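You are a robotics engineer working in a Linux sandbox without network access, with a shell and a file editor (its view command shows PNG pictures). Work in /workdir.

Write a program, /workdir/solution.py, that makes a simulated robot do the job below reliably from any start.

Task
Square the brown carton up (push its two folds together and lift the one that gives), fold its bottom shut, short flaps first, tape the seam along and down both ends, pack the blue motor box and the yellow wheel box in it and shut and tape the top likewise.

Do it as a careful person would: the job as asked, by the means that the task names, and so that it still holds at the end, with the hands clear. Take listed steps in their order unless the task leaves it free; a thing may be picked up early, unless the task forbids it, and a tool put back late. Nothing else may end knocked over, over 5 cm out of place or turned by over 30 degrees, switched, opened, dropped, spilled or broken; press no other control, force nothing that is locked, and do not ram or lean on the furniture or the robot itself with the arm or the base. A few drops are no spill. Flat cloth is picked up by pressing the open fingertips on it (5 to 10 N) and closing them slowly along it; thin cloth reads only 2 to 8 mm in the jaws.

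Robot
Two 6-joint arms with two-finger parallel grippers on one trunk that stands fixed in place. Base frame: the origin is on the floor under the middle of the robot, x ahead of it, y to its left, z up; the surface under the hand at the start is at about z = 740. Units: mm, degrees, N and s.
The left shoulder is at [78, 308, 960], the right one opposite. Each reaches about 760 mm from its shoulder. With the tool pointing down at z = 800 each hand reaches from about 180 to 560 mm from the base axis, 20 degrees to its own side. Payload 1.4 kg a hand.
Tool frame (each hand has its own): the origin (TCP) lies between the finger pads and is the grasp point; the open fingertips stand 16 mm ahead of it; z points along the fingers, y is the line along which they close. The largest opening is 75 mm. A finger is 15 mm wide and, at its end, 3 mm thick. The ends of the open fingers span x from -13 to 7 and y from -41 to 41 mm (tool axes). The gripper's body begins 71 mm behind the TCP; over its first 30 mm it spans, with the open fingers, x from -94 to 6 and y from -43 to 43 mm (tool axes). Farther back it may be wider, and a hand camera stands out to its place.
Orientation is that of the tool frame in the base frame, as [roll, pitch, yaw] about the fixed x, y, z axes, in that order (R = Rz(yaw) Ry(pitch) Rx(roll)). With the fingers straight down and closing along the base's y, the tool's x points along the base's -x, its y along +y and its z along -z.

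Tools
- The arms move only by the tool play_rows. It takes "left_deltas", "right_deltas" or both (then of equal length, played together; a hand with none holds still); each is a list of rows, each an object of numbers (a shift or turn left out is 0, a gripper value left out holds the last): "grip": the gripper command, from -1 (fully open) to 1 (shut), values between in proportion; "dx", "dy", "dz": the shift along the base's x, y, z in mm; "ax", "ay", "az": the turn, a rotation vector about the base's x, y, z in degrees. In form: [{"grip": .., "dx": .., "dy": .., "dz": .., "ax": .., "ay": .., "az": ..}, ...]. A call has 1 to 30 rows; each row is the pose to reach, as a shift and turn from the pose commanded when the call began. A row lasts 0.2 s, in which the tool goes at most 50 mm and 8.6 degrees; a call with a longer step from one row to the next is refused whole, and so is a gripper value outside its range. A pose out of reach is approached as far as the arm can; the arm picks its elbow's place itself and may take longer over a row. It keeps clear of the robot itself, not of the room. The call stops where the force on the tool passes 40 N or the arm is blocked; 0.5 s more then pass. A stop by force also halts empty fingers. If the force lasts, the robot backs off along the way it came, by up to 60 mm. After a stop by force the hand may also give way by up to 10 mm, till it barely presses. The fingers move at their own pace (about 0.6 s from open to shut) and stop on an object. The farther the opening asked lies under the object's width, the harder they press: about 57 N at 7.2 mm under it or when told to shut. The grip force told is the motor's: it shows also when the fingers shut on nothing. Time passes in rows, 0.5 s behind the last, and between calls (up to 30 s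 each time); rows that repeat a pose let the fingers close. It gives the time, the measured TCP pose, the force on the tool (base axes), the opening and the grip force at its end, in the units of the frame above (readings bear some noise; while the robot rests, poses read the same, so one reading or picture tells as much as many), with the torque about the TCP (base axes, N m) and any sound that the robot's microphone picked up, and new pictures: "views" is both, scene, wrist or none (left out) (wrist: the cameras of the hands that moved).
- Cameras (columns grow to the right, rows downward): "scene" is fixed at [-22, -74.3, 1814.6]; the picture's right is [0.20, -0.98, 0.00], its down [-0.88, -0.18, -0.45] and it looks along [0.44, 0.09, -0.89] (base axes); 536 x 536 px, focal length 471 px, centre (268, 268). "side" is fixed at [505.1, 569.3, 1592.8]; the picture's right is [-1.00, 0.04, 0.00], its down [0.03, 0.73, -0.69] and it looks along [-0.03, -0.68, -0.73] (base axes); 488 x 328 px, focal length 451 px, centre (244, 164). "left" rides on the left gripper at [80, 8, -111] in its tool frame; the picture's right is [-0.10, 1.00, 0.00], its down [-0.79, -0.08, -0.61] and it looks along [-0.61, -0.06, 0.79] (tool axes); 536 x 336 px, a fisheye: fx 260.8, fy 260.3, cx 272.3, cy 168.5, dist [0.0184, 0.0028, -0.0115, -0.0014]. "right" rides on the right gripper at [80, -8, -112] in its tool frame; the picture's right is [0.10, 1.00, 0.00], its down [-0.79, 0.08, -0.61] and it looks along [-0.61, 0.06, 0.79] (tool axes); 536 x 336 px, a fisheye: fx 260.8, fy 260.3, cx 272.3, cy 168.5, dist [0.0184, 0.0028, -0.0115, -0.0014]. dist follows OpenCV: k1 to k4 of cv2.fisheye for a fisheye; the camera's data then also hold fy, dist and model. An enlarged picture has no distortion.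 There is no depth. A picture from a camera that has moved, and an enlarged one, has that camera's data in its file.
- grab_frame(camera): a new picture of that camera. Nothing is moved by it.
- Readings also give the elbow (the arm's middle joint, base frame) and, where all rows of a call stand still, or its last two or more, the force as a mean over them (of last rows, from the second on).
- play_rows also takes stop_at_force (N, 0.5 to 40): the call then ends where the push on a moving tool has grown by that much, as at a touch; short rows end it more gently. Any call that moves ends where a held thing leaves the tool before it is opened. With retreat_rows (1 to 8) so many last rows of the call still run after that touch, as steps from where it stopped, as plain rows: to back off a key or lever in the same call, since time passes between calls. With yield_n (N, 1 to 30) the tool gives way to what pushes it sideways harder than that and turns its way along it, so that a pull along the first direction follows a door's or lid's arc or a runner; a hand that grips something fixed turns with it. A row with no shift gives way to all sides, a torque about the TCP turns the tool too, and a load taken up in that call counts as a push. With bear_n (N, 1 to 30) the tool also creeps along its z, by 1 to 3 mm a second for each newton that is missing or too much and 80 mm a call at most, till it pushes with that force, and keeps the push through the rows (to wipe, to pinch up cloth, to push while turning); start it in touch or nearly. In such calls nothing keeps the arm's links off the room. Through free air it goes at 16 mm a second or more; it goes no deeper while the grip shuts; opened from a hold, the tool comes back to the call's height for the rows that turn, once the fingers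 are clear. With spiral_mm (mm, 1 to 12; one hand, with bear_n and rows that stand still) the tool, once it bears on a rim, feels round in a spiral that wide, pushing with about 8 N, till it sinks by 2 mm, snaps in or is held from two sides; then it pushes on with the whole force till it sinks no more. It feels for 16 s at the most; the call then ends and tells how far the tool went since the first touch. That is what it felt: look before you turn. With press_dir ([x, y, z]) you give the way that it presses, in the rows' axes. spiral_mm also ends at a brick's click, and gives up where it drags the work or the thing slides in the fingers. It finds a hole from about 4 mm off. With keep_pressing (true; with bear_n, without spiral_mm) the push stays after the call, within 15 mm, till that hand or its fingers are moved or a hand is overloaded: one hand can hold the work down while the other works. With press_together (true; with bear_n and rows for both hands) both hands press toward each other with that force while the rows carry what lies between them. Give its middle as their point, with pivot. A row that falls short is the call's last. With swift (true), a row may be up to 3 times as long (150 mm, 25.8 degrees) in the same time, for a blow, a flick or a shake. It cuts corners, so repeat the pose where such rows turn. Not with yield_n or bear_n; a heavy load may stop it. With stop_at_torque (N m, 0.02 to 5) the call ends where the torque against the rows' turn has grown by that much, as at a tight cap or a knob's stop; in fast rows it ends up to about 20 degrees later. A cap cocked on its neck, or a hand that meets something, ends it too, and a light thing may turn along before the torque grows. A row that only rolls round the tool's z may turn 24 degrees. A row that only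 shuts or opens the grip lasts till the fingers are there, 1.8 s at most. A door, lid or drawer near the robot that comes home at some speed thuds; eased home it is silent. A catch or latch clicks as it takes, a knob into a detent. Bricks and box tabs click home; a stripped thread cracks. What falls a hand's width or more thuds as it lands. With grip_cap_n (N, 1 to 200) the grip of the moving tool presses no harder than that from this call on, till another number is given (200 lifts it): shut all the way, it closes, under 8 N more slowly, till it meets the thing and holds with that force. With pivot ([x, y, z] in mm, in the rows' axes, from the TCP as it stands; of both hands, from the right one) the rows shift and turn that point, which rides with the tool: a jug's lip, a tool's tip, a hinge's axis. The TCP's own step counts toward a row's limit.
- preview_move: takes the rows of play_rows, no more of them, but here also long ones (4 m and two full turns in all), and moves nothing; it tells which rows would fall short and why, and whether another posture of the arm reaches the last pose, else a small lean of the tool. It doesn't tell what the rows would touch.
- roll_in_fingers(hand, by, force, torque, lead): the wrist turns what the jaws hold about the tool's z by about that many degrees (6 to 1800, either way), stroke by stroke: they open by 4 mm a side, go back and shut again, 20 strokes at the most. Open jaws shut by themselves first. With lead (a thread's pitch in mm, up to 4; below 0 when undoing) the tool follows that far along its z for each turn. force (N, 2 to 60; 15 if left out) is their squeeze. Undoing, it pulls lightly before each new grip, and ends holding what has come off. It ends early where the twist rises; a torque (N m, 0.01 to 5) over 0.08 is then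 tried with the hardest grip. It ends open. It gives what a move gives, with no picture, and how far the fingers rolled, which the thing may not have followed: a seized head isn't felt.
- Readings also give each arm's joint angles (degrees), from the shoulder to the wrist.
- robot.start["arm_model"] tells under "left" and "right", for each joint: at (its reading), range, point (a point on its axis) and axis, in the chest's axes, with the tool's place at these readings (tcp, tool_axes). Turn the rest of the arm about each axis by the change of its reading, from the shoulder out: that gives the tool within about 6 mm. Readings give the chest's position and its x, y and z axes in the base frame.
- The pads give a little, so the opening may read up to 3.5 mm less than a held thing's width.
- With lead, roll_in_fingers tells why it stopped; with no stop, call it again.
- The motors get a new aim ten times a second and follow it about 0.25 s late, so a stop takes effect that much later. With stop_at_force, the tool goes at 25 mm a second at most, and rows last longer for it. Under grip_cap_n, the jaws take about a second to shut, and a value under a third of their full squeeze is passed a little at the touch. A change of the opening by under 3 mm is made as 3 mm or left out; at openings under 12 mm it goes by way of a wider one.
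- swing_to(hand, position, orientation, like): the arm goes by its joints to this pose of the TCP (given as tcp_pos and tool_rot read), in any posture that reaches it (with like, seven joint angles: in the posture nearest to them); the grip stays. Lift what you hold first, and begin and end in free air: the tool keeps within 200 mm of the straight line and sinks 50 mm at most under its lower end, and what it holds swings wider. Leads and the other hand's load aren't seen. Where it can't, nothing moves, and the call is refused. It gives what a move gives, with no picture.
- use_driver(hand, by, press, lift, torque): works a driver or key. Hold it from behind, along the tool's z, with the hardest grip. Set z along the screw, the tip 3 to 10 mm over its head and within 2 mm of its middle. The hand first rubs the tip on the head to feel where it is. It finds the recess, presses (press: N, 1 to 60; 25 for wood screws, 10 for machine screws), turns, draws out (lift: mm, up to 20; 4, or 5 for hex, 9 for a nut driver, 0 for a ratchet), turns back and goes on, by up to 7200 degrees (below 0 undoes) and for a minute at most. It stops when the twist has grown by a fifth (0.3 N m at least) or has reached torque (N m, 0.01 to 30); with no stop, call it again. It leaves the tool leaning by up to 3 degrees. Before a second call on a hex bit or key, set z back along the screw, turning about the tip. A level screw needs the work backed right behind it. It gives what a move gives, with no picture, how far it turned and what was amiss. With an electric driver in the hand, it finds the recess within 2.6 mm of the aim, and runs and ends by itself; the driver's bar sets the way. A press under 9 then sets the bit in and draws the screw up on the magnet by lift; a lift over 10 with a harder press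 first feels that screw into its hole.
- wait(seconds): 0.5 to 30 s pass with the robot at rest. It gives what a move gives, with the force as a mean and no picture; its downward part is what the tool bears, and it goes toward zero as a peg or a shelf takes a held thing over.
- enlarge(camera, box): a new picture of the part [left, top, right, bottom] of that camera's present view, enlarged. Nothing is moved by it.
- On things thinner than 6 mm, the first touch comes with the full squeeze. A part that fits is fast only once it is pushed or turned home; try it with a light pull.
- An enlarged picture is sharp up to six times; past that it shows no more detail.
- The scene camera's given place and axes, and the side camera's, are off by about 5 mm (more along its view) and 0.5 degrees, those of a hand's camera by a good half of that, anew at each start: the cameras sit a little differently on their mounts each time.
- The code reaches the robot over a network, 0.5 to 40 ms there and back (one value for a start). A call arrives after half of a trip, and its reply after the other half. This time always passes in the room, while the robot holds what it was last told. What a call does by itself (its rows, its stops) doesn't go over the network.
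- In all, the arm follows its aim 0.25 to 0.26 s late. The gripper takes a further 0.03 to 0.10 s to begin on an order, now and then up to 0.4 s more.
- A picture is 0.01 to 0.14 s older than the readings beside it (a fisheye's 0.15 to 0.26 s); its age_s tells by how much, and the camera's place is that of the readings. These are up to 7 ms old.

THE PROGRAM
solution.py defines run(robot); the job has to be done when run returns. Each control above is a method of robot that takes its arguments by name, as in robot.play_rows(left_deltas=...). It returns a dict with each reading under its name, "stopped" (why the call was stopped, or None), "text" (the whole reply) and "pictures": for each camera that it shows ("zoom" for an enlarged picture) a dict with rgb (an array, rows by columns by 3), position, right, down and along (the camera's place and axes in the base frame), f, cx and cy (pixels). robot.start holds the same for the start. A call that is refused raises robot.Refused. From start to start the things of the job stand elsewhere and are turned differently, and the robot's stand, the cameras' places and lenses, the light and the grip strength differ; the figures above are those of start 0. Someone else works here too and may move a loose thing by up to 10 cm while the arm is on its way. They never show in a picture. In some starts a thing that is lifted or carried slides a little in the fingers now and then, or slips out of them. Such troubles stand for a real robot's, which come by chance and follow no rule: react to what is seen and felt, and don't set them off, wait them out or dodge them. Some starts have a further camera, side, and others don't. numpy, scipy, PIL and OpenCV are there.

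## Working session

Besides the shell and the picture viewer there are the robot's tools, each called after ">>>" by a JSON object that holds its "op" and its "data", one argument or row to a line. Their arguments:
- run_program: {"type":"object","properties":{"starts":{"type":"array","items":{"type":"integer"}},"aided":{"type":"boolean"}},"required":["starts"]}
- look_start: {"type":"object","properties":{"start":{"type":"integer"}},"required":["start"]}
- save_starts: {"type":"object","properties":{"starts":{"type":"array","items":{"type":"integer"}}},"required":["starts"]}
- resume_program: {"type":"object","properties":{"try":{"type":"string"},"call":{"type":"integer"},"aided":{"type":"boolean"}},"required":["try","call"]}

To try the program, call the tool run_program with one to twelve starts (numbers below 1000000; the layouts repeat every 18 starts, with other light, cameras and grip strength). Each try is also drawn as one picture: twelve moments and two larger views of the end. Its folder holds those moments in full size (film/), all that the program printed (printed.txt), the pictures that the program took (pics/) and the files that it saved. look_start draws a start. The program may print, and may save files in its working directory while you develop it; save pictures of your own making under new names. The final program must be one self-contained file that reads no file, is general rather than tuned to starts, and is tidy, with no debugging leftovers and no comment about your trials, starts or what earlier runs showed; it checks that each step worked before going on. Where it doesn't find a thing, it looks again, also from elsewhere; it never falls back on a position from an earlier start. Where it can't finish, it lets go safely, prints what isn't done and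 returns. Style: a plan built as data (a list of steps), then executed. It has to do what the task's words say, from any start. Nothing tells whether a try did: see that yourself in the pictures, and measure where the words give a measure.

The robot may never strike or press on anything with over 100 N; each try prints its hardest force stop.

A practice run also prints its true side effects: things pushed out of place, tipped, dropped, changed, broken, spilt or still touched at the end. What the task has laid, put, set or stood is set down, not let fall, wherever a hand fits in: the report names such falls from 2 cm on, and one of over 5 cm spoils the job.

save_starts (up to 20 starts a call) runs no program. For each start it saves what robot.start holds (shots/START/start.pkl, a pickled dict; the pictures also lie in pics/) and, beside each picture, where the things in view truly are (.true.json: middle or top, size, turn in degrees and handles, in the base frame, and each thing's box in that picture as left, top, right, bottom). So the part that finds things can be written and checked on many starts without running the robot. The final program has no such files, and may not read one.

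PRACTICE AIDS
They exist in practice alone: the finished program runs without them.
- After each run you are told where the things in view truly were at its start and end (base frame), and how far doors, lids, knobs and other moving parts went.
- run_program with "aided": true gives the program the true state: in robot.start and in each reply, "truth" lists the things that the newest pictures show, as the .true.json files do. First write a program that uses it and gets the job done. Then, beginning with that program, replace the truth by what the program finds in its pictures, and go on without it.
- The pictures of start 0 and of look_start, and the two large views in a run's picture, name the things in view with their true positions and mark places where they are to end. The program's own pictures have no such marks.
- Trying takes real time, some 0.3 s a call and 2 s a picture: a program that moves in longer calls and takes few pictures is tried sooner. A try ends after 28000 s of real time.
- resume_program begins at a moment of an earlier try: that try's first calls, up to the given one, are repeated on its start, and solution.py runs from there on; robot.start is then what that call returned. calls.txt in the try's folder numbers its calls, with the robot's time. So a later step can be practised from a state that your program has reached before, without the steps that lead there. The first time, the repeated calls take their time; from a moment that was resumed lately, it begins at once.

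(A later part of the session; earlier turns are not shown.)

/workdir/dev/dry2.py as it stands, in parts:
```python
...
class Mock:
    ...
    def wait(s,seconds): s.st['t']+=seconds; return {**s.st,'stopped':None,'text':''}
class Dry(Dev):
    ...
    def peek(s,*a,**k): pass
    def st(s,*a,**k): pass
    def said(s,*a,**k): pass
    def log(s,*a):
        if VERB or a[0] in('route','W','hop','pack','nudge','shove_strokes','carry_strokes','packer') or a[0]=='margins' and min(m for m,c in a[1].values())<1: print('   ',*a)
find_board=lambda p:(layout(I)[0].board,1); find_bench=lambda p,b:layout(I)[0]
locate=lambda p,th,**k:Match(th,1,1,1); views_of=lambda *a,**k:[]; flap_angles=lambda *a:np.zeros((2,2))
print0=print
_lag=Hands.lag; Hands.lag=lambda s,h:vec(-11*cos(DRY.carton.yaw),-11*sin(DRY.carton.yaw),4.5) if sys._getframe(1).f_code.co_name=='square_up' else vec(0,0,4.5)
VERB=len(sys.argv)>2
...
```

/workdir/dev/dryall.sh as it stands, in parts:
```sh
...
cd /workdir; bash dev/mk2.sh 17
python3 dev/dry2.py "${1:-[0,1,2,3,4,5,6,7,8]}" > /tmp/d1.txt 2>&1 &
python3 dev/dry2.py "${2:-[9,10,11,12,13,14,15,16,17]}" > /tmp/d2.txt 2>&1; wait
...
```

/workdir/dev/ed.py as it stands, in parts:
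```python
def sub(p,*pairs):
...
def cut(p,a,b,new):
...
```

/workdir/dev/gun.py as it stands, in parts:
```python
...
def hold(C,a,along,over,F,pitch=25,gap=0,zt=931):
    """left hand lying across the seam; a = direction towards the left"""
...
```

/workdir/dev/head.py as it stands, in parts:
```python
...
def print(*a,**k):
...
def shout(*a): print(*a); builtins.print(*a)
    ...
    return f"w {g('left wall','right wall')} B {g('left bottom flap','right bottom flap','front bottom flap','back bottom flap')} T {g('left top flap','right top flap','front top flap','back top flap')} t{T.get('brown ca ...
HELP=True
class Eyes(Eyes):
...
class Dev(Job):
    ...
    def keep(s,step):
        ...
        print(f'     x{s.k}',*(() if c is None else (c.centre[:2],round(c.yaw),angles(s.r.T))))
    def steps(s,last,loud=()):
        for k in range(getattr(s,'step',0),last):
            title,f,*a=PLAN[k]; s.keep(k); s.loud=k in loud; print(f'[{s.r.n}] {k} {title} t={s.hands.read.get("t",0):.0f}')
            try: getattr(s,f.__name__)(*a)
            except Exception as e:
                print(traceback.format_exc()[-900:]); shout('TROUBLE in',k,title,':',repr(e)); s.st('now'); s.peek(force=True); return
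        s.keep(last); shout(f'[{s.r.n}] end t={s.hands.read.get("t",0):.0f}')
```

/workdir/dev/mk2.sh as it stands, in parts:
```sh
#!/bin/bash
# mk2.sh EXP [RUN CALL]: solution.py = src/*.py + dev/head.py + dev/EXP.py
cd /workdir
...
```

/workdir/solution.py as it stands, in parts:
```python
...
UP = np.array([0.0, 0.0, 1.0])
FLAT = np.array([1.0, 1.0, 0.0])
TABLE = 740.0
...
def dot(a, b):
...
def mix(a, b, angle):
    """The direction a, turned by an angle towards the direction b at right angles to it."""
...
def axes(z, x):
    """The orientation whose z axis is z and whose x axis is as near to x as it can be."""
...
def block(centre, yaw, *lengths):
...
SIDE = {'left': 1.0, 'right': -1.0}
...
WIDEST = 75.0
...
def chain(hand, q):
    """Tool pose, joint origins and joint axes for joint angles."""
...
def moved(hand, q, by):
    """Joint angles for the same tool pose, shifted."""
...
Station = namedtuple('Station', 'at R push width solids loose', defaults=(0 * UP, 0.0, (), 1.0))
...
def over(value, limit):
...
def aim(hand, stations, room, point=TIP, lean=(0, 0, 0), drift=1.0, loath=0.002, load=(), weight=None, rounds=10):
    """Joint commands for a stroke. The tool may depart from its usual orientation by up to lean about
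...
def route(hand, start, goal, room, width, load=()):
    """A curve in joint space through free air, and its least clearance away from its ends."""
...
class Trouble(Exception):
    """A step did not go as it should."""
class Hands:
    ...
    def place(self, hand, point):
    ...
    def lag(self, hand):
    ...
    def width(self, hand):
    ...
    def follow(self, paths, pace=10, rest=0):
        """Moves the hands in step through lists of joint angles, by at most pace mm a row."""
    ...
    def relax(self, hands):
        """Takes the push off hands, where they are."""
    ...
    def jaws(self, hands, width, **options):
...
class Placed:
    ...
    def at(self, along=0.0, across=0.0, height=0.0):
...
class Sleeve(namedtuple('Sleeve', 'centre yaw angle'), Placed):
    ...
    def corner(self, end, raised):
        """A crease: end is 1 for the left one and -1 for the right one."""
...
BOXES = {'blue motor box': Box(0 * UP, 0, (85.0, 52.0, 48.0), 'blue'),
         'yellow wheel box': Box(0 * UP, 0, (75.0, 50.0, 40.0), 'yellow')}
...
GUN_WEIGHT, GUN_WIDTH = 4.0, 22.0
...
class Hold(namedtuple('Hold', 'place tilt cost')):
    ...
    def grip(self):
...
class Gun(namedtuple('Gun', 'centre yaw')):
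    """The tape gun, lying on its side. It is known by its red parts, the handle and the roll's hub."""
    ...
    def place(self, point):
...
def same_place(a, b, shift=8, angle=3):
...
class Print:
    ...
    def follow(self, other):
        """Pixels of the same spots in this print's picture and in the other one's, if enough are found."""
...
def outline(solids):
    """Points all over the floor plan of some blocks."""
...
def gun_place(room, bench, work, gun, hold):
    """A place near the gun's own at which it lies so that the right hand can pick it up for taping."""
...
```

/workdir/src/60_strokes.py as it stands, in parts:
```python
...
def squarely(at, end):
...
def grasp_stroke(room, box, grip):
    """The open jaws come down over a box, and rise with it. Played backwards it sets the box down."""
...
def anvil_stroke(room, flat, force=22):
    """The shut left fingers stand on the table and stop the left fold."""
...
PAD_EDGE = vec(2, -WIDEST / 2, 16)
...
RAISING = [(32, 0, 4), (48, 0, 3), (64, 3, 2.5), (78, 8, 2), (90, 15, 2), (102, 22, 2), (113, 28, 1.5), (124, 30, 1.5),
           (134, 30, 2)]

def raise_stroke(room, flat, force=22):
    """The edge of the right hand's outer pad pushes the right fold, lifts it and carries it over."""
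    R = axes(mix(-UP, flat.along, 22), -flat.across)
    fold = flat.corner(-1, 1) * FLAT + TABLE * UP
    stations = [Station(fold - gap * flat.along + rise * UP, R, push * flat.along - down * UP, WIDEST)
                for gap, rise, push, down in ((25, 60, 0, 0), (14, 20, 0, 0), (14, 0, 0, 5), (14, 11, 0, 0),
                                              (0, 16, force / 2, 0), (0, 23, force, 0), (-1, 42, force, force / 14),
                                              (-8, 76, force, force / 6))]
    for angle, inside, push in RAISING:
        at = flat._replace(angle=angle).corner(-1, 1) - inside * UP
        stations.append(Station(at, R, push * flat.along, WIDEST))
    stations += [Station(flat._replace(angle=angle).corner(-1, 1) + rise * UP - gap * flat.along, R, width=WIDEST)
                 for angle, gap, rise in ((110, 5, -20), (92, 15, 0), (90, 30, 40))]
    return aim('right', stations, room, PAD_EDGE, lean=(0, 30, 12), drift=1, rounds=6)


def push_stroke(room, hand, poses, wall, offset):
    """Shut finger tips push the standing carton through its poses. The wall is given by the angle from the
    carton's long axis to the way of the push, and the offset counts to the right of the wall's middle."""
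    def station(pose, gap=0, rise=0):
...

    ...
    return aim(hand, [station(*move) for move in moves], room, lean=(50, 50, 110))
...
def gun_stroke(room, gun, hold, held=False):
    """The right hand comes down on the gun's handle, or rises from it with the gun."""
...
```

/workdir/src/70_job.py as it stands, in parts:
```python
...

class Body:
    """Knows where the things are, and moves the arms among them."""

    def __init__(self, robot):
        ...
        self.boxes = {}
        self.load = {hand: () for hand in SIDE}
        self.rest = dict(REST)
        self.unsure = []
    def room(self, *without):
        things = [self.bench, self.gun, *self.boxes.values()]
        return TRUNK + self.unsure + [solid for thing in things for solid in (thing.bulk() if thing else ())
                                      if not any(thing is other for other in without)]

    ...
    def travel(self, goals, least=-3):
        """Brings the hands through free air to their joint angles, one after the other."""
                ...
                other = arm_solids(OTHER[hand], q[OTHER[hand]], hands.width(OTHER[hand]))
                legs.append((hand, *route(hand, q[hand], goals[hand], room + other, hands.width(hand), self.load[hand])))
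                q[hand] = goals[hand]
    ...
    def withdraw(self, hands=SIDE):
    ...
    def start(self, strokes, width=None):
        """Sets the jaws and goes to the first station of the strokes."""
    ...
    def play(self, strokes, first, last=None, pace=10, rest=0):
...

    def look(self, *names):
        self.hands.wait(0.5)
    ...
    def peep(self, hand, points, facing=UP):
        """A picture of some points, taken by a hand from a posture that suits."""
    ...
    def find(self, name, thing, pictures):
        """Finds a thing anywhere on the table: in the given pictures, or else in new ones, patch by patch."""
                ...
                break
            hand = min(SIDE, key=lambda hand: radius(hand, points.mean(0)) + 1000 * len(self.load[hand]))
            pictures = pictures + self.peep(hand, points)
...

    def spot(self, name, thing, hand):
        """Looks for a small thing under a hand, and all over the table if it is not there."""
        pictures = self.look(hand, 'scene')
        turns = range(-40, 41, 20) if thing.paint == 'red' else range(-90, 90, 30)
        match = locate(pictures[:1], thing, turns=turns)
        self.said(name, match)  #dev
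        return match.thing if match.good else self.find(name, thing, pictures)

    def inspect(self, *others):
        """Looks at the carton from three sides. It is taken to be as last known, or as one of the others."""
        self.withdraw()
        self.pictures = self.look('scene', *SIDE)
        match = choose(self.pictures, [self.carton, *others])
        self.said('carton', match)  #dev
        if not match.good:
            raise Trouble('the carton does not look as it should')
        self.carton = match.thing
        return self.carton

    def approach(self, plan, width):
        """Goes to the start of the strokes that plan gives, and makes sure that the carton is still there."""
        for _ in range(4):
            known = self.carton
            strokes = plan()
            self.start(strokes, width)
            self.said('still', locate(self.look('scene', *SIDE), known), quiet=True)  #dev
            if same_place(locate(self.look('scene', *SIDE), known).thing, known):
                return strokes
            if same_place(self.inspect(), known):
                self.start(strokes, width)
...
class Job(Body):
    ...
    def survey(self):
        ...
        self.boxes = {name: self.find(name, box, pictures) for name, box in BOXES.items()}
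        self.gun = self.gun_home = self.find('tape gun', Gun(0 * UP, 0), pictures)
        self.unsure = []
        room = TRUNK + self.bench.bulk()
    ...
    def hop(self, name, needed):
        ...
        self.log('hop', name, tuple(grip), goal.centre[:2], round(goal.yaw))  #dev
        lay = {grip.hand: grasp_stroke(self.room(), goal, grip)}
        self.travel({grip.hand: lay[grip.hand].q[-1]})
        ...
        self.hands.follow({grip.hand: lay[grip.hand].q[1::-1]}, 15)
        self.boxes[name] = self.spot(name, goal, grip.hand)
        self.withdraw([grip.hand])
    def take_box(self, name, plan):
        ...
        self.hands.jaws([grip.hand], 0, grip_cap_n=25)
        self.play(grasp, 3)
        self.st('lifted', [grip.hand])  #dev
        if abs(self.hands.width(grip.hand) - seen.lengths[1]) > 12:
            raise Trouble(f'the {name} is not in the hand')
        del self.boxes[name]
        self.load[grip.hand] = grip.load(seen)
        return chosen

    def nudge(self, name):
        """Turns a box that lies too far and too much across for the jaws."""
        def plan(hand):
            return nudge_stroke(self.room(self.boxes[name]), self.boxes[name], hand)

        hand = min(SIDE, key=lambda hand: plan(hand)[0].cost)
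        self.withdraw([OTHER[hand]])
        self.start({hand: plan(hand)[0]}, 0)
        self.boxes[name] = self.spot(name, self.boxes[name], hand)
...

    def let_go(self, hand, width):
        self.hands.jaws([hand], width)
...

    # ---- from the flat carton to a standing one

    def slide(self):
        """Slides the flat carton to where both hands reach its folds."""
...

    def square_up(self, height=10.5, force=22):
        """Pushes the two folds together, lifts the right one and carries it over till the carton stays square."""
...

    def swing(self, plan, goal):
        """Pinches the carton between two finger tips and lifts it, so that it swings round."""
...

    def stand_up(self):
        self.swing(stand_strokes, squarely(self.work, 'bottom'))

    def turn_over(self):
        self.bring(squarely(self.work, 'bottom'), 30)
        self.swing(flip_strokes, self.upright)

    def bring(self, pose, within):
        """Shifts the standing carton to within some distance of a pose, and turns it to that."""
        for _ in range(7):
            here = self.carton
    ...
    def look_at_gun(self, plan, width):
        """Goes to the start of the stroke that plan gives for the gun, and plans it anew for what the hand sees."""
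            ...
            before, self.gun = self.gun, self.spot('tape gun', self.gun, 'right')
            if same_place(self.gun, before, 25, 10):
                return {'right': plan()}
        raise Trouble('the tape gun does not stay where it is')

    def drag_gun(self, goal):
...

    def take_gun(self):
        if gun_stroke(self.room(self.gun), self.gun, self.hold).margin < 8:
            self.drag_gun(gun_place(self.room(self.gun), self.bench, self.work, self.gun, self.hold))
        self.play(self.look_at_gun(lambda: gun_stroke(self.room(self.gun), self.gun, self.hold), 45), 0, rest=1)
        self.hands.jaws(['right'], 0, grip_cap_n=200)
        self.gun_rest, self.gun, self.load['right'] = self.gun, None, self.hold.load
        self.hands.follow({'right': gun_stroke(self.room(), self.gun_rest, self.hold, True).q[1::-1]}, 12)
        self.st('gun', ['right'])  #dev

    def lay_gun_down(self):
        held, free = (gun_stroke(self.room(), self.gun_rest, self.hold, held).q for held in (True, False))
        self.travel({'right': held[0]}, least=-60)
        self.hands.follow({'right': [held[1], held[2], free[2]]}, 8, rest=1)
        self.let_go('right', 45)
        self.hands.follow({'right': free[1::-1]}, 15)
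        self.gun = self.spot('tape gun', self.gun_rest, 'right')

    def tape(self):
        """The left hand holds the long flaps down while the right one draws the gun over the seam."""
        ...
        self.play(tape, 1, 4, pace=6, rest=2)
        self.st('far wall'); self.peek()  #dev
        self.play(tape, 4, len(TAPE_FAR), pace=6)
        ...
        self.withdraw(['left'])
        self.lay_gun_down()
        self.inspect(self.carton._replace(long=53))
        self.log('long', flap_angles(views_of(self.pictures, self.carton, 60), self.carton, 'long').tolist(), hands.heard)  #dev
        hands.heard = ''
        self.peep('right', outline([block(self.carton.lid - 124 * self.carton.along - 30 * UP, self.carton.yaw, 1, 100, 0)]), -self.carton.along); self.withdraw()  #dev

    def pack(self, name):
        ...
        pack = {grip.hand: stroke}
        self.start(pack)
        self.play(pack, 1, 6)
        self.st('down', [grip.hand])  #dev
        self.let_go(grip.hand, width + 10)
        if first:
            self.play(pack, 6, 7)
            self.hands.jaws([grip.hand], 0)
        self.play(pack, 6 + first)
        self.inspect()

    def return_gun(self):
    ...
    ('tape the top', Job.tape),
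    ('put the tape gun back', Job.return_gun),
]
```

```bash
cd /workdir && python3 - <<'E'
exec(open('/workdir/dev/ed.py').read())
cut('src/60_strokes.py','def raise_stroke','def push_stroke','''def raise_stroke(room, sleeve, force=22):
    """The edge of the right hand's outer pad pushes the right fold, lifts it and carries it over. If the fold
    is off the table already, the stroke takes it up where it is. Gives the stroke and its part of RAISING."""
    R = axes(mix(-UP, sleeve.along, 22), -sleeve.across)
    fold = sleeve.corner(-1, 1)
    moves = [(35, 60, 0, 0), (30, 20, 0, 0), (25, -8, 0, 0)]
    if sleeve.angle < 5:
        fold = fold * FLAT + TABLE * UP
        moves = [(25, 60, 0, 0), (14, 20, 0, 0), (14, 0, 0, 5), (14, 11, 0, 0), (0, 16, force / 2, 0), (0, 23, force, 0),
                 (-1, 42, force, force / 14), (-8, 76, force, force / 6)]
    stations = [Station(fold - gap * sleeve.along + rise * UP, R, push * sleeve.along - down * UP, WIDEST)
                for gap, rise, push, down in moves]
    stations += [Station(sleeve._replace(angle=angle).corner(-1, 1) - inside * UP, R, push * sleeve.along, WIDEST)
                 for angle, inside, push in RAISING if angle >= sleeve.angle]
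    stations += [Station(sleeve._replace(angle=angle).corner(-1, 1) + rise * UP - gap * sleeve.along, R, width=WIDEST)
                 for angle, gap, rise in ((110, 5, -20), (92, 15, 0), (90, 30, 40))]
    return aim('right', stations, room, PAD_EDGE, lean=(0, 30, 12), drift=1, rounds=6)


'''.replace(" Gives the stroke and its part of RAISING.",""))
sub('src/70_job.py',
"""class Body:
""","""# What a hand holds: the thing, balls that cover it, the way to set it down again, the way out from there,
# and the jaws' opening for that.
Load = namedtuple('Load', 'thing balls down out opening')


class Body:
""",
"        self.load = {hand: () for hand in SIDE}\n","        self.loads = {}\n",
"        things = [self.bench, self.gun, *self.boxes.values()]\n","        things = [self.bench, self.gun, *self.boxes.values()]\n        without += tuple(load.thing for load in self.loads.values())\n",
"                legs.append((hand, *route(hand, q[hand], goals[hand], room + other, hands.width(hand), self.load[hand])))",
"                load = self.loads[hand].balls if hand in self.loads else ()\n                legs.append((hand, *route(hand, q[hand], goals[hand], room + other, hands.width(hand), load)))",
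"1000 * len(self.load[hand])","1000 * (hand in self.loads)",
'''    def look(self, *names):''','''    def set_down(self, hand):
        load = self.loads[hand]
        self.travel({hand: load.down[0]}, least=-60)
        self.hands.follow({hand: load.down[1:]}, 8, rest=1)
        self.hands.jaws([hand], load.opening)
        del self.loads[hand]
        self.hands.follow({hand: load.out}, 15)

    def recover(self):
        """After trouble: backs the hands off, sets down what they hold, and looks where the things are now."""
        hands = self.hands
        hands.relax(SIDE)
        for hand in SIDE:
            if hands.width(hand) < 8:
                self.loads.pop(hand, None)
            elif hand not in self.loads:
                hands.jaws([hand], min(hands.width(hand) + 10, WIDEST))
            links = chain(hand, hands.q(hand))
            if links.tcp[2] < 980:
                back = moved(hand, hands.q(hand), -25 * links.R[:, 2])
                hands.follow({hand: [back, moved(hand, back, 50 * UP)]})
        for hand in sorted(SIDE, key=lambda hand: hand in self.loads):
            if hand in self.loads:
                self.set_down(hand)
            self.withdraw([hand])
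        if self.gun:
            self.gun = self.spot('tape gun', self.gun, 'scene')
            self.boxes = {name: self.spot(name, box, 'scene') for name, box in self.boxes.items()}
            self.inspect()

    def look(self, *names):''',
'''    def spot(self, name, thing, hand):
        """Looks for a small thing under a hand, and all over the table if it is not there."""
        pictures = self.look(hand, 'scene')
''','''    def spot(self, name, thing, camera):
        """Looks for a small thing near its last place, and all over the table if it is not there."""
        pictures = self.look(camera)
''',
"else self.find(name, thing, pictures)","else self.find(name, thing, self.look('scene', *SIDE))",
"        self.gun = self.gun_home = self.find('tape gun', Gun(0 * UP, 0), pictures)\n","        self.gun, self.gun_home = self.find('tape gun', Gun(0 * UP, 0), pictures), None\n")
cut('src/70_job.py',"        lay = {grip.hand: grasp_stroke(self.room(), goal, grip)}","        self.boxes[name] = self.spot(name, goal, grip.hand)",
'''        lay = grasp_stroke(self.room(), goal, grip).q
        self.loads[grip.hand] = self.loads[grip.hand]._replace(down=lay[:1:-1], out=lay[1::-1])
        self.set_down(grip.hand)
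''')
cut('src/70_job.py',"        self.play(grasp, 3)\n","    def nudge(self",
'''        if abs(self.hands.width(grip.hand) - seen.lengths[1]) > 12:
            raise Trouble(f'the {name} is not between the fingers')
        q = grasp[grip.hand].q
        self.loads[grip.hand] = Load(seen, grip.load(seen), q[:1:-1], q[1::-1], WIDEST)
        self.play(grasp, 3)
        self.st('lifted', [grip.hand])  #dev
        self.check_hold(grip.hand, name, 35)
        return chosen

    def check_hold(self, hand, name, least):
        if self.hands.width(hand) < least:
            raise Trouble(f'the {name} slipped out of the fingers')

''')
cut('src/70_job.py',"    def let_go(self","    # ---- from the flat","")
cut('src/70_job.py',"    def square_up(self","    def swing(self",'''    def square_up(self):
        """Pushes the two folds together, lifts the right one and carries it over till the carton stays square."""
        hands = self.hands
        for height, force in ((10.5, 22), (12.5, 26), (9, 26), (14, 29)):
            if self.carton.angle < 5:
                self.slide()
            hands.jaws(['left'], 0)
            hands.jaws(['right'], WIDEST)
            strokes = self.approach(lambda: {'left': anvil_stroke(self.room(), self.carton, force),
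                                             'right': raise_stroke(self.room(), self.carton, force)}, None)
            self.play(strokes, 1, 3, pace=6, rest=2)
            lift = strokes['right'] if self.carton.angle > 5 else self.break_open(strokes, height)
            if lift:
                self.carry_over(strokes['left'], lift)
            else:
                hands.relax(SIDE)
                self.play(strokes, 0, 1)
            angles = [angle for angle in (92, 2, 15, 30, 45, 60, 76, 104) if angle != self.carton.angle]
            if abs(self.inspect(*(self.carton._replace(angle=angle) for angle in angles)).angle - 90) < 15:
                return
        raise Trouble('the carton does not stay square')

    def break_open(self, strokes, height):
        """Feels for the right fold at a height over the table, and pushes and lifts it against the left hand.
        Gives the rest of the right hand's stroke, if the fold gave."""
        hands, along = self.hands, self.carton.along
        anvil, lift = strokes['left'], strokes['right']
        self.st('table')  #dev
        wanted = hands.place('right', PAD_EDGE)[2] + height
        trim = 0 * UP
        for _ in range(16):
            hands.follow({'right': moved('right', lift.q[3], trim)}, 6, rest=2)
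            tip = hands.place('right', PAD_EDGE)
            if -dot(hands.lag('right'), along) > 10:
                break
            trim = trim + 5 * along + 0.8 * (wanted - tip[2]) * UP
        else:
            return None
        self.log('h %.1f after %d' % (tip[2] - wanted + height, _))  #dev
        lift = lift._replace(q=moved('right', lift.q, along * dot(tip - lift.at[4], along) + UP * (wanted - TABLE - 11)))
        hands.follow({'left': anvil.q[3:7], 'right': lift.q[4:8]}, 6, rest=2)
        self.log('span', round(dot(hands.place('left', anvil.point) - hands.place('right', PAD_EDGE), along), 1)); self.st('push'); self.peek(force=True)  #dev
        return lift

    def carry_over(self, anvil, lift):
        """The right hand takes the raised fold round its arc, yields where it presses too hard on the wall,
        and holds it there till the creases have set."""
        hands, along = self.hands, self.carton.along
        angles = [angle for angle, _, _ in RAISING if angle >= self.carton.angle]
        arc = lift.q[-3 - len(angles):-3]
        hands.follow({'left': anvil.q[7], 'right': arc[0]}, 8)
        relief = 0.0
        for angle, q in zip(angles[1:], arc[1:]):
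            hands.follow({'right': moved('right', q, relief * UP)}, 8, rest=1)
            relief += max(dot(hands.lag('right'), mix(-along, UP, angle)) - 4, 0)
            if angle == 102:
                hands.follow({'left': anvil.q[8:]})
        self.st('over relief %.0f' % relief); self.peek()  #dev
        hands.wait(10)
        hands.follow({'right': moved('right', lift.q[-3:], relief * UP)}, 12)
        self.carton = self.carton._replace(angle=92)

''')
cut('src/70_job.py',"    def stand_up(self","    def bring(self",'''    def stand_up(self):
        if isinstance(self.carton, Sleeve):
            self.swing(stand_strokes, squarely(self.work, 'bottom'))

    def turn_over(self):
        if self.carton.end == 'bottom':
            self.bring(squarely(self.work, 'bottom'), 30)
            self.swing(flip_strokes, self.upright)

''')
cut('src/70_job.py',"    def take_gun(self","    def tape(self",'''    def take_gun(self):
        if gun_stroke(self.room(self.gun), self.gun, self.hold).margin < 8:
            self.drag_gun(gun_place(self.room(self.gun), self.bench, self.work, self.gun, self.hold))
        free = self.look_at_gun(lambda: gun_stroke(self.room(self.gun), self.gun, self.hold), 45)['right'].q
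        held = gun_stroke(self.room(self.gun), self.gun, self.hold, True).q
        self.hands.follow({'right': free}, rest=1)
        self.hands.jaws(['right'], 0, grip_cap_n=200)
        if abs(self.hands.width('right') - GUN_WIDTH) > 6:
            raise Trouble("the tape gun's handle is not between the fingers")
        self.loads['right'] = Load(self.gun, self.hold.load, [*held, free[2]], free[1::-1], 45)
        self.eyes.look('right')  #dev
        self.hands.follow({'right': held[1::-1]}, 12)
        self.st('gun', ['right']); self.look('right')  #dev
        self.check_hold('right', 'tape gun', 12)

''')
sub('src/70_job.py',
"""            if same_place(self.gun, before, 25, 10):
""","""            if same_place(self.gun, before, 25, 10):
                self.gun_home = self.gun_home or self.gun
""",
"        self.lay_gun_down()\n","        self.eyes.look('right')  #dev\n        self.set_down('right')\n        self.gun = self.spot('tape gun', self.gun, 'right')\n",
"self.st('far wall'); self.peek()","self.st('far wall'); self.eyes.look('right'); self.peek()",
"        self.start(pack)\n        self.play(pack, 1, 6)\n","        self.start(pack)\n        self.check_hold(grip.hand, name, 35)\n        self.play(pack, 1, 6)\n",
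"        self.let_go(grip.hand, width + 10)\n","        self.hands.jaws([grip.hand], width + 10)\n        del self.loads[grip.hand], self.boxes[name]\n",
"        self.play(pack, 6 + first)\n","        self.play(pack, 6 + first)\n        self.said('in ' + name, locate(self.look(grip.hand), BOXES[name]._replace(centre=self.carton.at(14, 55 if first else -14, 8 - TABLE), yaw=self.carton.yaw)))  #dev\n",
"""        self.peep('right', outline([block(self.carton.lid - 124 * self.carton.along - 30 * UP, self.carton.yaw, 1, 100, 0)]), -self.carton.along); self.withdraw()  #dev
""","""        for hand, end in SIDE.items(): self.peep(hand, outline([block(self.carton.lid + end * 124 * self.carton.along - 30 * UP, self.carton.yaw, 1, 100, 0)]), end * self.carton.along); self.log('tapepic', hand, self.r.n); self.withdraw()  #dev
""",
"""        self.withdraw()


PLAN = [""","""        self.withdraw()

    def perform(self, title, step, *details):
        \"\"\"Does a step of the plan, with new tries after trouble, and tells whether it is done.\"\"\"
        troubles = (Trouble, self.hands.robot.Refused)
        for _ in range(TRIES):
            try:
                step(self, *details)
                return True
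            except troubles as trouble:
                print(f'Could not {title}: {trouble}.')
                self.troubled(trouble)  #dev
            with contextlib.suppress(*troubles):
                self.recover()
        return False


TRIES = 4
PLAN = [""",
"""    ('put the tape gun back', Job.return_gun),
]
""","""    ('put the tape gun back', Job.return_gun),
]


def run(robot):
    job = Job(robot)
    for k, step in enumerate(PLAN):
        if not job.perform(*step):
            print('Not done: ' + '; '.join(title for title, *_ in PLAN[k:]) + '.')
            return
    print('The carton is packed, shut and taped.')
""",
"""        hands.relax(SIDE)
        for hand in SIDE:
            if hands.width""","""        if self.bench is None:
            return
        hands.relax(SIDE)
        for hand in SIDE:
            if hands.width""")
cut('dev/head.py',"    def steps(s,last",None,'''    def troubled(s,e):
        print(''.join(traceback.format_tb(e.__traceback__)[-4:]).replace('File "solution.py", ','').replace('~','').replace('^','')[-600:]); shout('TROUBLE in',s.now,':',str(e)[:150]); s.st('now'); s.peek(force=True)
    def steps(s,last,loud=()):
        for k in range(getattr(s,'step',0),last):
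            title,f,*a=PLAN[k]; s.keep(k); s.now=k; s.loud=k in loud; print(f'[{s.r.n}] {k} {title} t={s.hands.read.get("t",0):.0f}')
            try:
                if not s.perform(title,lambda s,*a:getattr(s,f.__name__)(*a),*a): shout('GAVE UP in',k); return
            except Exception as e:
                print(traceback.format_exc()[-900:]); shout('CRASH in',k,title,':',repr(e)); s.st('now'); s.peek(force=True); return
        s.keep(last); shout(f'[{s.r.n}] end t={s.hands.read.get("t",0):.0f}')
''')
sub('dev/head.py',"HELP=True","HELP=True; TRIES=3")
sub('dev/dry2.py',"find_board=lambda","Eyes.look=lambda s,*n:[None]*len(n)\nfind_board=lambda")
E
grep -n "self.load\b\|self.load\[\|let_go\|gun_rest" src/70_job.py; bash dev/mk2.sh 17; python3 dev/dry2.py '[9]' v | tr '\n' ';' | sed 's/  */ /g' | cut -c1-3000
```

```text
=== start 9;0 find the table 0;1 calibrate the arms and cameras 2;2 find the things 2; packer [23, 65]; W [456. -52.] 131 -38 O [411. 98.] 97 left [400. -4.];3 clear the work place 2;4 bring the flat carton within reach 2; margins {'l': (33, 1), 'r': (32, 0)};5 square the carton up 37; margins {'l': (24, 2), 'r': (21, 3)}; margins {'l': (24, 2), 'r': (21, 3)}; margins {'l': (24, 2), 'r': (21, 3)}; margins {'l': (24, 2), 'r': (21, 3)}; TROUBLE 5 square the carton up the carton does not stay square ['Traceback (most recent call last):', ' try: getattr(DRY,f.__name__)(*a)', ' File "<string>", line 1957, in square_up'];dry 40 s, robot 204 s;
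```

```bash
cd /workdir && sed -i "s/co_name=='square_up'/co_name=='break_open'/" dev/dry2.py && sed -i "s/Gives the rest of the right hand's stroke, if the fold gave./Gives the right hand's stroke as it fits the fold, or None if it missed that./" src/70_job.py && bash dev/mk2.sh 17; python3 dev/dry2.py '[9]' v | tr '\n' ';' | sed 's/  */ /g' | cut -c1-3000; bash dev/mk2.sh "17,loud=(9,15)"
```

```text
=== start 9;0 find the table 0;1 calibrate the arms and cameras 2;2 find the things 2; packer [23, 65]; W [456. -52.] 131 -38 O [411. 98.] 97 left [400. -4.];3 clear the work place 2;4 bring the flat carton within reach 2; margins {'l': (33, 1), 'r': (32, 0)};5 square the carton up 37; margins {'l': (24, 2), 'r': (21, 3)}; h 16.2 after 0; span 348.4;6 stand it with its bottom up 96; margins {'l': (10, 14), 'r': (11, 11)};7 fold the short bottom flaps 134; margins {'l': (1, 37), 'r': (2, 27)}; short [[0.0, 0.0], [0.0, 0.0]];8 fold the long bottom flaps 171; couple_strokes; margins {'l': (13, 4), 'r': (11, 10)}; margins {'l': (8, 27), 'r': (12, 4)}; long [[0.0, 0.0], [0.0, 0.0]];9 tape the bottom 229; margins {'r': (14, 2)}; margins {'r': (25, 0)}; margins {'l': (60, 1)}; margins {'r': (33, 12)}; long [[0.0, 0.0], [0.0, 0.0]] ; tapepic left 108; tapepic right 109;10 turn the carton over 356; couple_strokes; margins {'l': (14, 3), 'r': (12, 8)}; margins {'l': (11, 6), 'r': (11, 6)};11 pack the blue motor box 411; margins {'l': (5, 24)}; pack blue motor box ('left', 0, -8, -14, 0, 0); margins {'l': (1, 141)};12 pack the yellow wheel box 451; margins {'l': (14, 2)}; pack yellow wheel box ('left', 180, 0, 0, 0, 0); margins {'l': (3, 38)};13 fold the short top flaps 485; carry_strokes; margins {'l': (11, 6), 'r': (11, 7)}; margins {'l': (13, 3), 'r': (2, 27)}; short [[0.0, 0.0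], [0.0, 0.0]];14 fold the long top flaps 546; couple_strokes; margins {'l': (13, 4), 'r': (10, 10)}; margins {'l': (55, 1), 'r': (11, 5)}; margins {'l': (11, 11)}; long [[0.0, 0.0], [0.0, 0.0]];15 tape the top 630; margins {'r': (25, 0)}; margins {'l': (55, 1)}; margins {'r': (17, 12)}; long [[0.0, 0.0], [0.0, 0.0]] ; tapepic left 217; tapepic right 219;16 put the tape gun back 747; margins {'r': (14, 2)};dry 50 s, robot 765 s;
```

>>> {"op": "run_program", "data": {
  "starts": [18,19,21,22,23,24,25,27,31,33,34,35],
  "aided": true
}}

```text
start 18: the program ran to its end; ended at 606 s after 319 calls; force stops 0; side effects: none; picture: runs/067_start18/film.png
truly, at the start (base frame, mm): blue motor box middle [668.0, -21.0, 764.0], turned -43.0 degrees; brown carton inside top [480.0, -139.0, 828.0], turned -136.0 degrees; yellow wheel box middle [592.0, 81.0, 760.0], turned -133.0 degrees; brown carton back wall middle [390.0, -290.0, 752.0], turned to 178.0 degrees (shut 90.0, open 0.0); brown carton back bottom flap middle [324.0, -223.0, 752.0], turned to 0.0 degrees (shut 90.0, open 0.0); brown carton right bottom flap middle [302.0, -250.0, 745.0], turned to -0.0 degrees (shut 90.0, open 0.0); brown carton back top flap middle [455.0, -357.0, 752.0], turned to 0.0 degrees (shut 90.0, open 0.0); brown carton front bottom flap middle [446.0, -104.0, 742.0], turned to 0.0 degrees (shut 90.0, open 0.0); brown carton left wall middle [536.0, -147.0, 749.0], turned to 2.0 degrees (shut 90.0, open 0.0); brown carton left bottom flap middle [473.0, -82.0, 749.0], turned to 0.0 degrees (shut 90.0, open 0.0); brown carton front top flap middle [577.0, -238.0, 742.0], turned to 0.0 degrees (shut 90.0, open 0.0); brown carton left top flap middle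 [599.0, -211.0, 749.0], turned to 0.0 degrees (shut 90.0, open 0.0); red tape gun middle [183.0, -499.0, 769.0], turned -27.0 degrees; leaflet middle [669.0, -372.0, 873.0], turned -132.0 degrees
truly, at the end (base frame, mm): brown carton middle [442.0, -115.0, 742.0], turned -116.0 degrees; blue motor box middle [425.0, -572.0, 764.0], turned -38.0 degrees; brown carton inside top [402.0, -96.0, 828.0], turned -116.0 degrees; yellow wheel box middle [179.0, -724.0, 760.0], turned 105.0 degrees; red tape gun middle [183.0, -499.0, 769.0], turned -27.0 degrees; brown carton right wall middle [392.0, -220.0, 829.0], turned to 93.7 degrees (shut 90.0, open 0.0); brown carton right bottom flap middle [311.0, -181.0, 828.0], turned to -0.0 degrees (shut 90.0, open 0.0); brown carton right top flap middle [473.0, -259.0, 828.0], turned to -0.1 degrees (shut 90.0, open 0.0); brown carton back wall middle [447.0, -105.0, 915.0], turned to 86.3 degrees (shut 90.0, open 0.0); brown carton back bottom flap middle [362.0, -64.0, 915.0], turned to 0.0 degrees (shut 90.0, open 0.0); brown carton left bottom flap middle [416.0, 39.0, 828.0], turned to 0.3 degrees (shut 90.0, open 0.0); brown carton back top flap middle [532.0, -146.0, 915.0], turned to 0.4 degrees (shut 90.0, open 0.0); brown carton left wall middle [497.0, 0.0, 828.0], turned to 93.7 degrees (shut 90.0, open 0.0); brown carton front bottom flap middle [358.0, -74.0, 742.0], turned to 0.1 degrees (shut 90.0, open 0.0); leaflet middle [669.0, -372.0, 873.0], turned -132.0 degrees
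truly, parts that move: brown carton back wall turns from 90 (shut) to 0 (open) degrees: 178 at the start, 45 to 178 on the way, 86.3 at the end; brown carton back bottom flap turns from 90 (shut) to 0 (open) degrees: 0 at the start, 0 to 0 on the way, 0 at the end; brown carton right bottom flap turns from 90 (shut) to 0 (open) degrees: -0 at the start, -0 to -0 on the way, -0 at the end; brown carton back top flap turns from 90 (shut) to 0 (open) degrees: 0 at the start, 0 to 0.5 on the way, 0.4 at the end; brown carton front bottom flap turns from 90 (shut) to 0 (open) degrees: 0 at the start, 0 to 0.1 on the way, 0.1 at the end; brown carton left wall turns from 90 (shut) to 0 (open) degrees: 2 at the start, 2 to 135.1 on the way, 93.7 at the end; brown carton left bottom flap turns from 90 (shut) to 0 (open) degrees: 0 at the start, 0 to 0.4 on the way, 0.3 at the end; brown carton front top flap turns from 90 (shut) to 0 (open) degrees: 0 at the start, 0 to 0.1 on the way, 0.1 at the end
TROUBLE in 6 : the hands cannot reach there
TROUBLE in 6 : the hands cannot reach there
TROUBLE in 6 : the hands cannot reach there
GAVE UP in 6

start 19: the program ran to its end; ended at 1449 s after 841 calls; force stops 0; side effects: none; picture: runs/067_start19/film.png
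truly, at the start (base frame, mm): brown carton middle [507.0, -263.0, 742.0], turned -132.0 degrees; blue motor box middle [625.0, -92.0, 764.0], turned -8.0 degrees; brown carton inside top [474.0, -233.0, 828.0], turned -132.0 degrees; yellow wheel box middle [694.0, 45.0, 760.0], turned 60.0 degrees; brown carton back bottom flap middle [324.0, -326.0, 752.0], turned to 0.0 degrees (shut 90.0, open 0.0); brown carton right bottom flap middle [303.0, -355.0, 745.0], turned to -0.0 degrees (shut 90.0, open 0.0); brown carton back wall middle [393.0, -389.0, 752.0], turned to 178.0 degrees (shut 90.0, open 0.0); brown carton front bottom flap middle [438.0, -200.0, 742.0], turned to 0.0 degrees (shut 90.0, open 0.0); brown carton left bottom flap middle [464.0, -177.0, 749.0], turned to 0.0 degrees (shut 90.0, open 0.0); brown carton left wall middle [531.0, -237.0, 749.0], turned to 2.0 degrees (shut 90.0, open 0.0); brown carton back top flap middle [463.0, -452.0, 752.0], turned to 0.0 degrees (shut 90.0, open 0.0); brown carton front top flap middle [577.0, -326.0, 742.0], turned to 0.0 degrees (shut 90.0, open 0.0); brown carton left top flap middle [597.0, -297.0, 749.0], turned to 0.0 degrees (shut 90.0, open 0.0)
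truly, at the end (base frame, mm): brown carton middle [440.0, -214.0, 876.0], turned -45.0 degrees; blue motor box middle [25.0, -656.0, 764.0], turned -96.0 degrees; brown carton inside top [501.0, -152.0, 921.0], turned -45.0 degrees; yellow wheel box middle [53.0, -547.0, 760.0], turned -151.0 degrees; brown carton front bottom flap middle [464.0, -189.0, 953.0], turned to 53.2 degrees (shut 90.0, open 0.0); brown carton front top flap middle [441.0, -214.0, 783.0], turned to 0.9 degrees (shut 90.0, open 0.0); brown carton right bottom flap middle [556.0, -207.0, 923.0], turned to 90.6 degrees (shut 90.0, open 0.0); brown carton left bottom flap middle [445.0, -96.0, 925.0], turned to 88.2 degrees (shut 90.0, open 0.0); brown carton left wall middle [414.0, -66.0, 876.0], turned to 90.8 degrees (shut 90.0, open 0.0); red tape gun middle [302.0, -644.0, 769.0], turned -45.0 degrees; brown carton right wall middle [587.0, -237.0, 876.0], turned to 90.8 degrees (shut 90.0, open 0.0); brown carton back bottom flap middle [536.0, -113.0, 953.0], turned to 53.0 degrees (shut 90.0, open 0.0); brown carton left top flap middle [414.0, -66.0, 787.0], turned to 0.0 degrees (shut 90.0, open 0.0); brown carton right top flap middle [587.0, -237.0, 787.0], turned to -0.0 degrees (shut 90.0, open 0.0)
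truly, parts that move: brown carton back bottom flap turns from 90 (shut) to 0 (open) degrees: 0 at the start, -1.5 to 90.3 on the way, 53 at the end; brown carton right bottom flap turns from 90 (shut) to 0 (open) degrees: -0 at the start, -0 to 149.7 on the way, 90.6 at the end; brown carton back wall turns from 90 (shut) to 0 (open) degrees: 178 at the start, 45 to 178 on the way, 89.2 at the end; brown carton front bottom flap turns from 90 (shut) to 0 (open) degrees: 0 at the start, -1.5 to 90.3 on the way, 53.2 at the end; brown carton left bottom flap turns from 90 (shut) to 0 (open) degrees: 0 at the start, 0 to 137.7 on the way, 88.2 at the end; brown carton left wall turns from 90 (shut) to 0 (open) degrees: 2 at the start, 2 to 135.1 on the way, 90.8 at the end; brown carton back top flap turns from 90 (shut) to 0 (open) degrees: 0 at the start, -2 to 0.3 on the way, 0.2 at the end; brown carton front top flap turns from 90 (shut) to 0 (open) degrees: 0 at the start, 0 to 3.9 on the way, 0.9 at the end
VISIONFAIL 84 spot blue motor box
TROUBLE in 7 : the carton does not come to its place
TROUBLE in 7 : the carton does not come to its place
TROUBLE in 9 : the hands cannot reach there
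TROUBLE in 9 : the hands cannot reach there
TROUBLE in 9 : the hands cannot reach there
GAVE UP in 9

start 21: the program ran to its end; ended at 561 s after 308 calls; force stops 0; side effects: none; picture: runs/067_start21/film.png
truly, at the start (base frame, mm): brown carton middle [383.0, 92.0, 742.0], turned -109.0 degrees; blue motor box middle [518.0, 289.0, 764.0], turned 74.0 degrees; brown carton inside top [341.0, 107.0, 828.0], turned -109.0 degrees; yellow wheel box middle [270.0, 397.0, 760.0], turned 15.0 degrees; red tape gun middle [401.0, -357.0, 769.0], turned 24.0 degrees; brown carton left bottom flap middle [309.0, 155.0, 749.0], turned to 0.0 degrees (shut 90.0, open 0.0); brown carton right top flap middle [402.0, -131.0, 745.0], turned to -0.0 degrees (shut 90.0, open 0.0); brown carton right wall middle [317.0, -102.0, 745.0], turned to 2.0 degrees (shut 90.0, open 0.0); brown carton back top flap middle [417.0, -99.0, 752.0], turned to 0.0 degrees (shut 90.0, open 0.0); brown carton front bottom flap middle [294.0, 123.0, 742.0], turned to 0.0 degrees (shut 90.0, open 0.0); brown carton back wall middle [328.0, -68.0, 752.0], turned to 178.0 degrees (shut 90.0, open 0.0); brown carton left wall middle [395.0, 126.0, 749.0], turned to 2.0 degrees (shut 90.0, open 0.0); brown carton right bottom flap middle [232.0, -73.0, 745.0], turned to -0.0 degrees (shut 90.0, open 0.0); brown carton back bottom flap middle [239.0, -38.0, 752.0], turned to 0.0 degrees (shut 90.0, open 0.0); brown carton left top flap middle [480.0, 96.0, 749.0], turned to 0.0 degrees (shut 90.0, open 0.0); brown carton front top flap middle [472.0, 62.0, 742.0], turned to 0.0 degrees (shut 90.0, open 0.0)
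truly, at the end (base frame, mm): brown carton middle [331.0, -153.0, 876.0], turned -48.0 degrees; blue motor box middle [518.0, 289.0, 764.0], turned 74.0 degrees; brown carton inside top [396.0, -95.0, 921.0], turned -48.0 degrees; yellow wheel box middle [270.0, 397.0, 760.0], turned 15.0 degrees; brown carton left wall middle [316.0, -7.0, 876.0], turned to 87.7 degrees (shut 90.0, open 0.0); brown carton left bottom flap middle [344.0, -40.0, 922.0], turned to 91.8 degrees (shut 90.0, open 0.0); brown carton front bottom flap middle [357.0, -130.0, 953.0], turned to 53.2 degrees (shut 90.0, open 0.0); red tape gun middle [401.0, -357.0, 769.0], turned 24.0 degrees; brown carton right bottom flap middle [452.0, -155.0, 921.0], turned to 92.9 degrees (shut 90.0, open 0.0); brown carton left top flap middle [317.0, -7.0, 787.0], turned to 0.4 degrees (shut 90.0, open 0.0); brown carton back bottom flap middle [439.0, -65.0, 953.0], turned to 53.2 degrees (shut 90.0, open 0.0); brown carton right wall middle [480.0, -188.0, 876.0], turned to 87.7 degrees (shut 90.0, open 0.0); brown carton back wall middle [465.0, -42.0, 876.0], turned to 92.3 degrees (shut 90.0, open 0.0); brown carton front top flap middle [332.0, -153.0, 783.0], turned to 1.2 degrees (shut 90.0, open 0.0); brown carton right top flap middle [479.0, -188.0, 787.0], turned to -0.0 degrees (shut 90.0, open 0.0)
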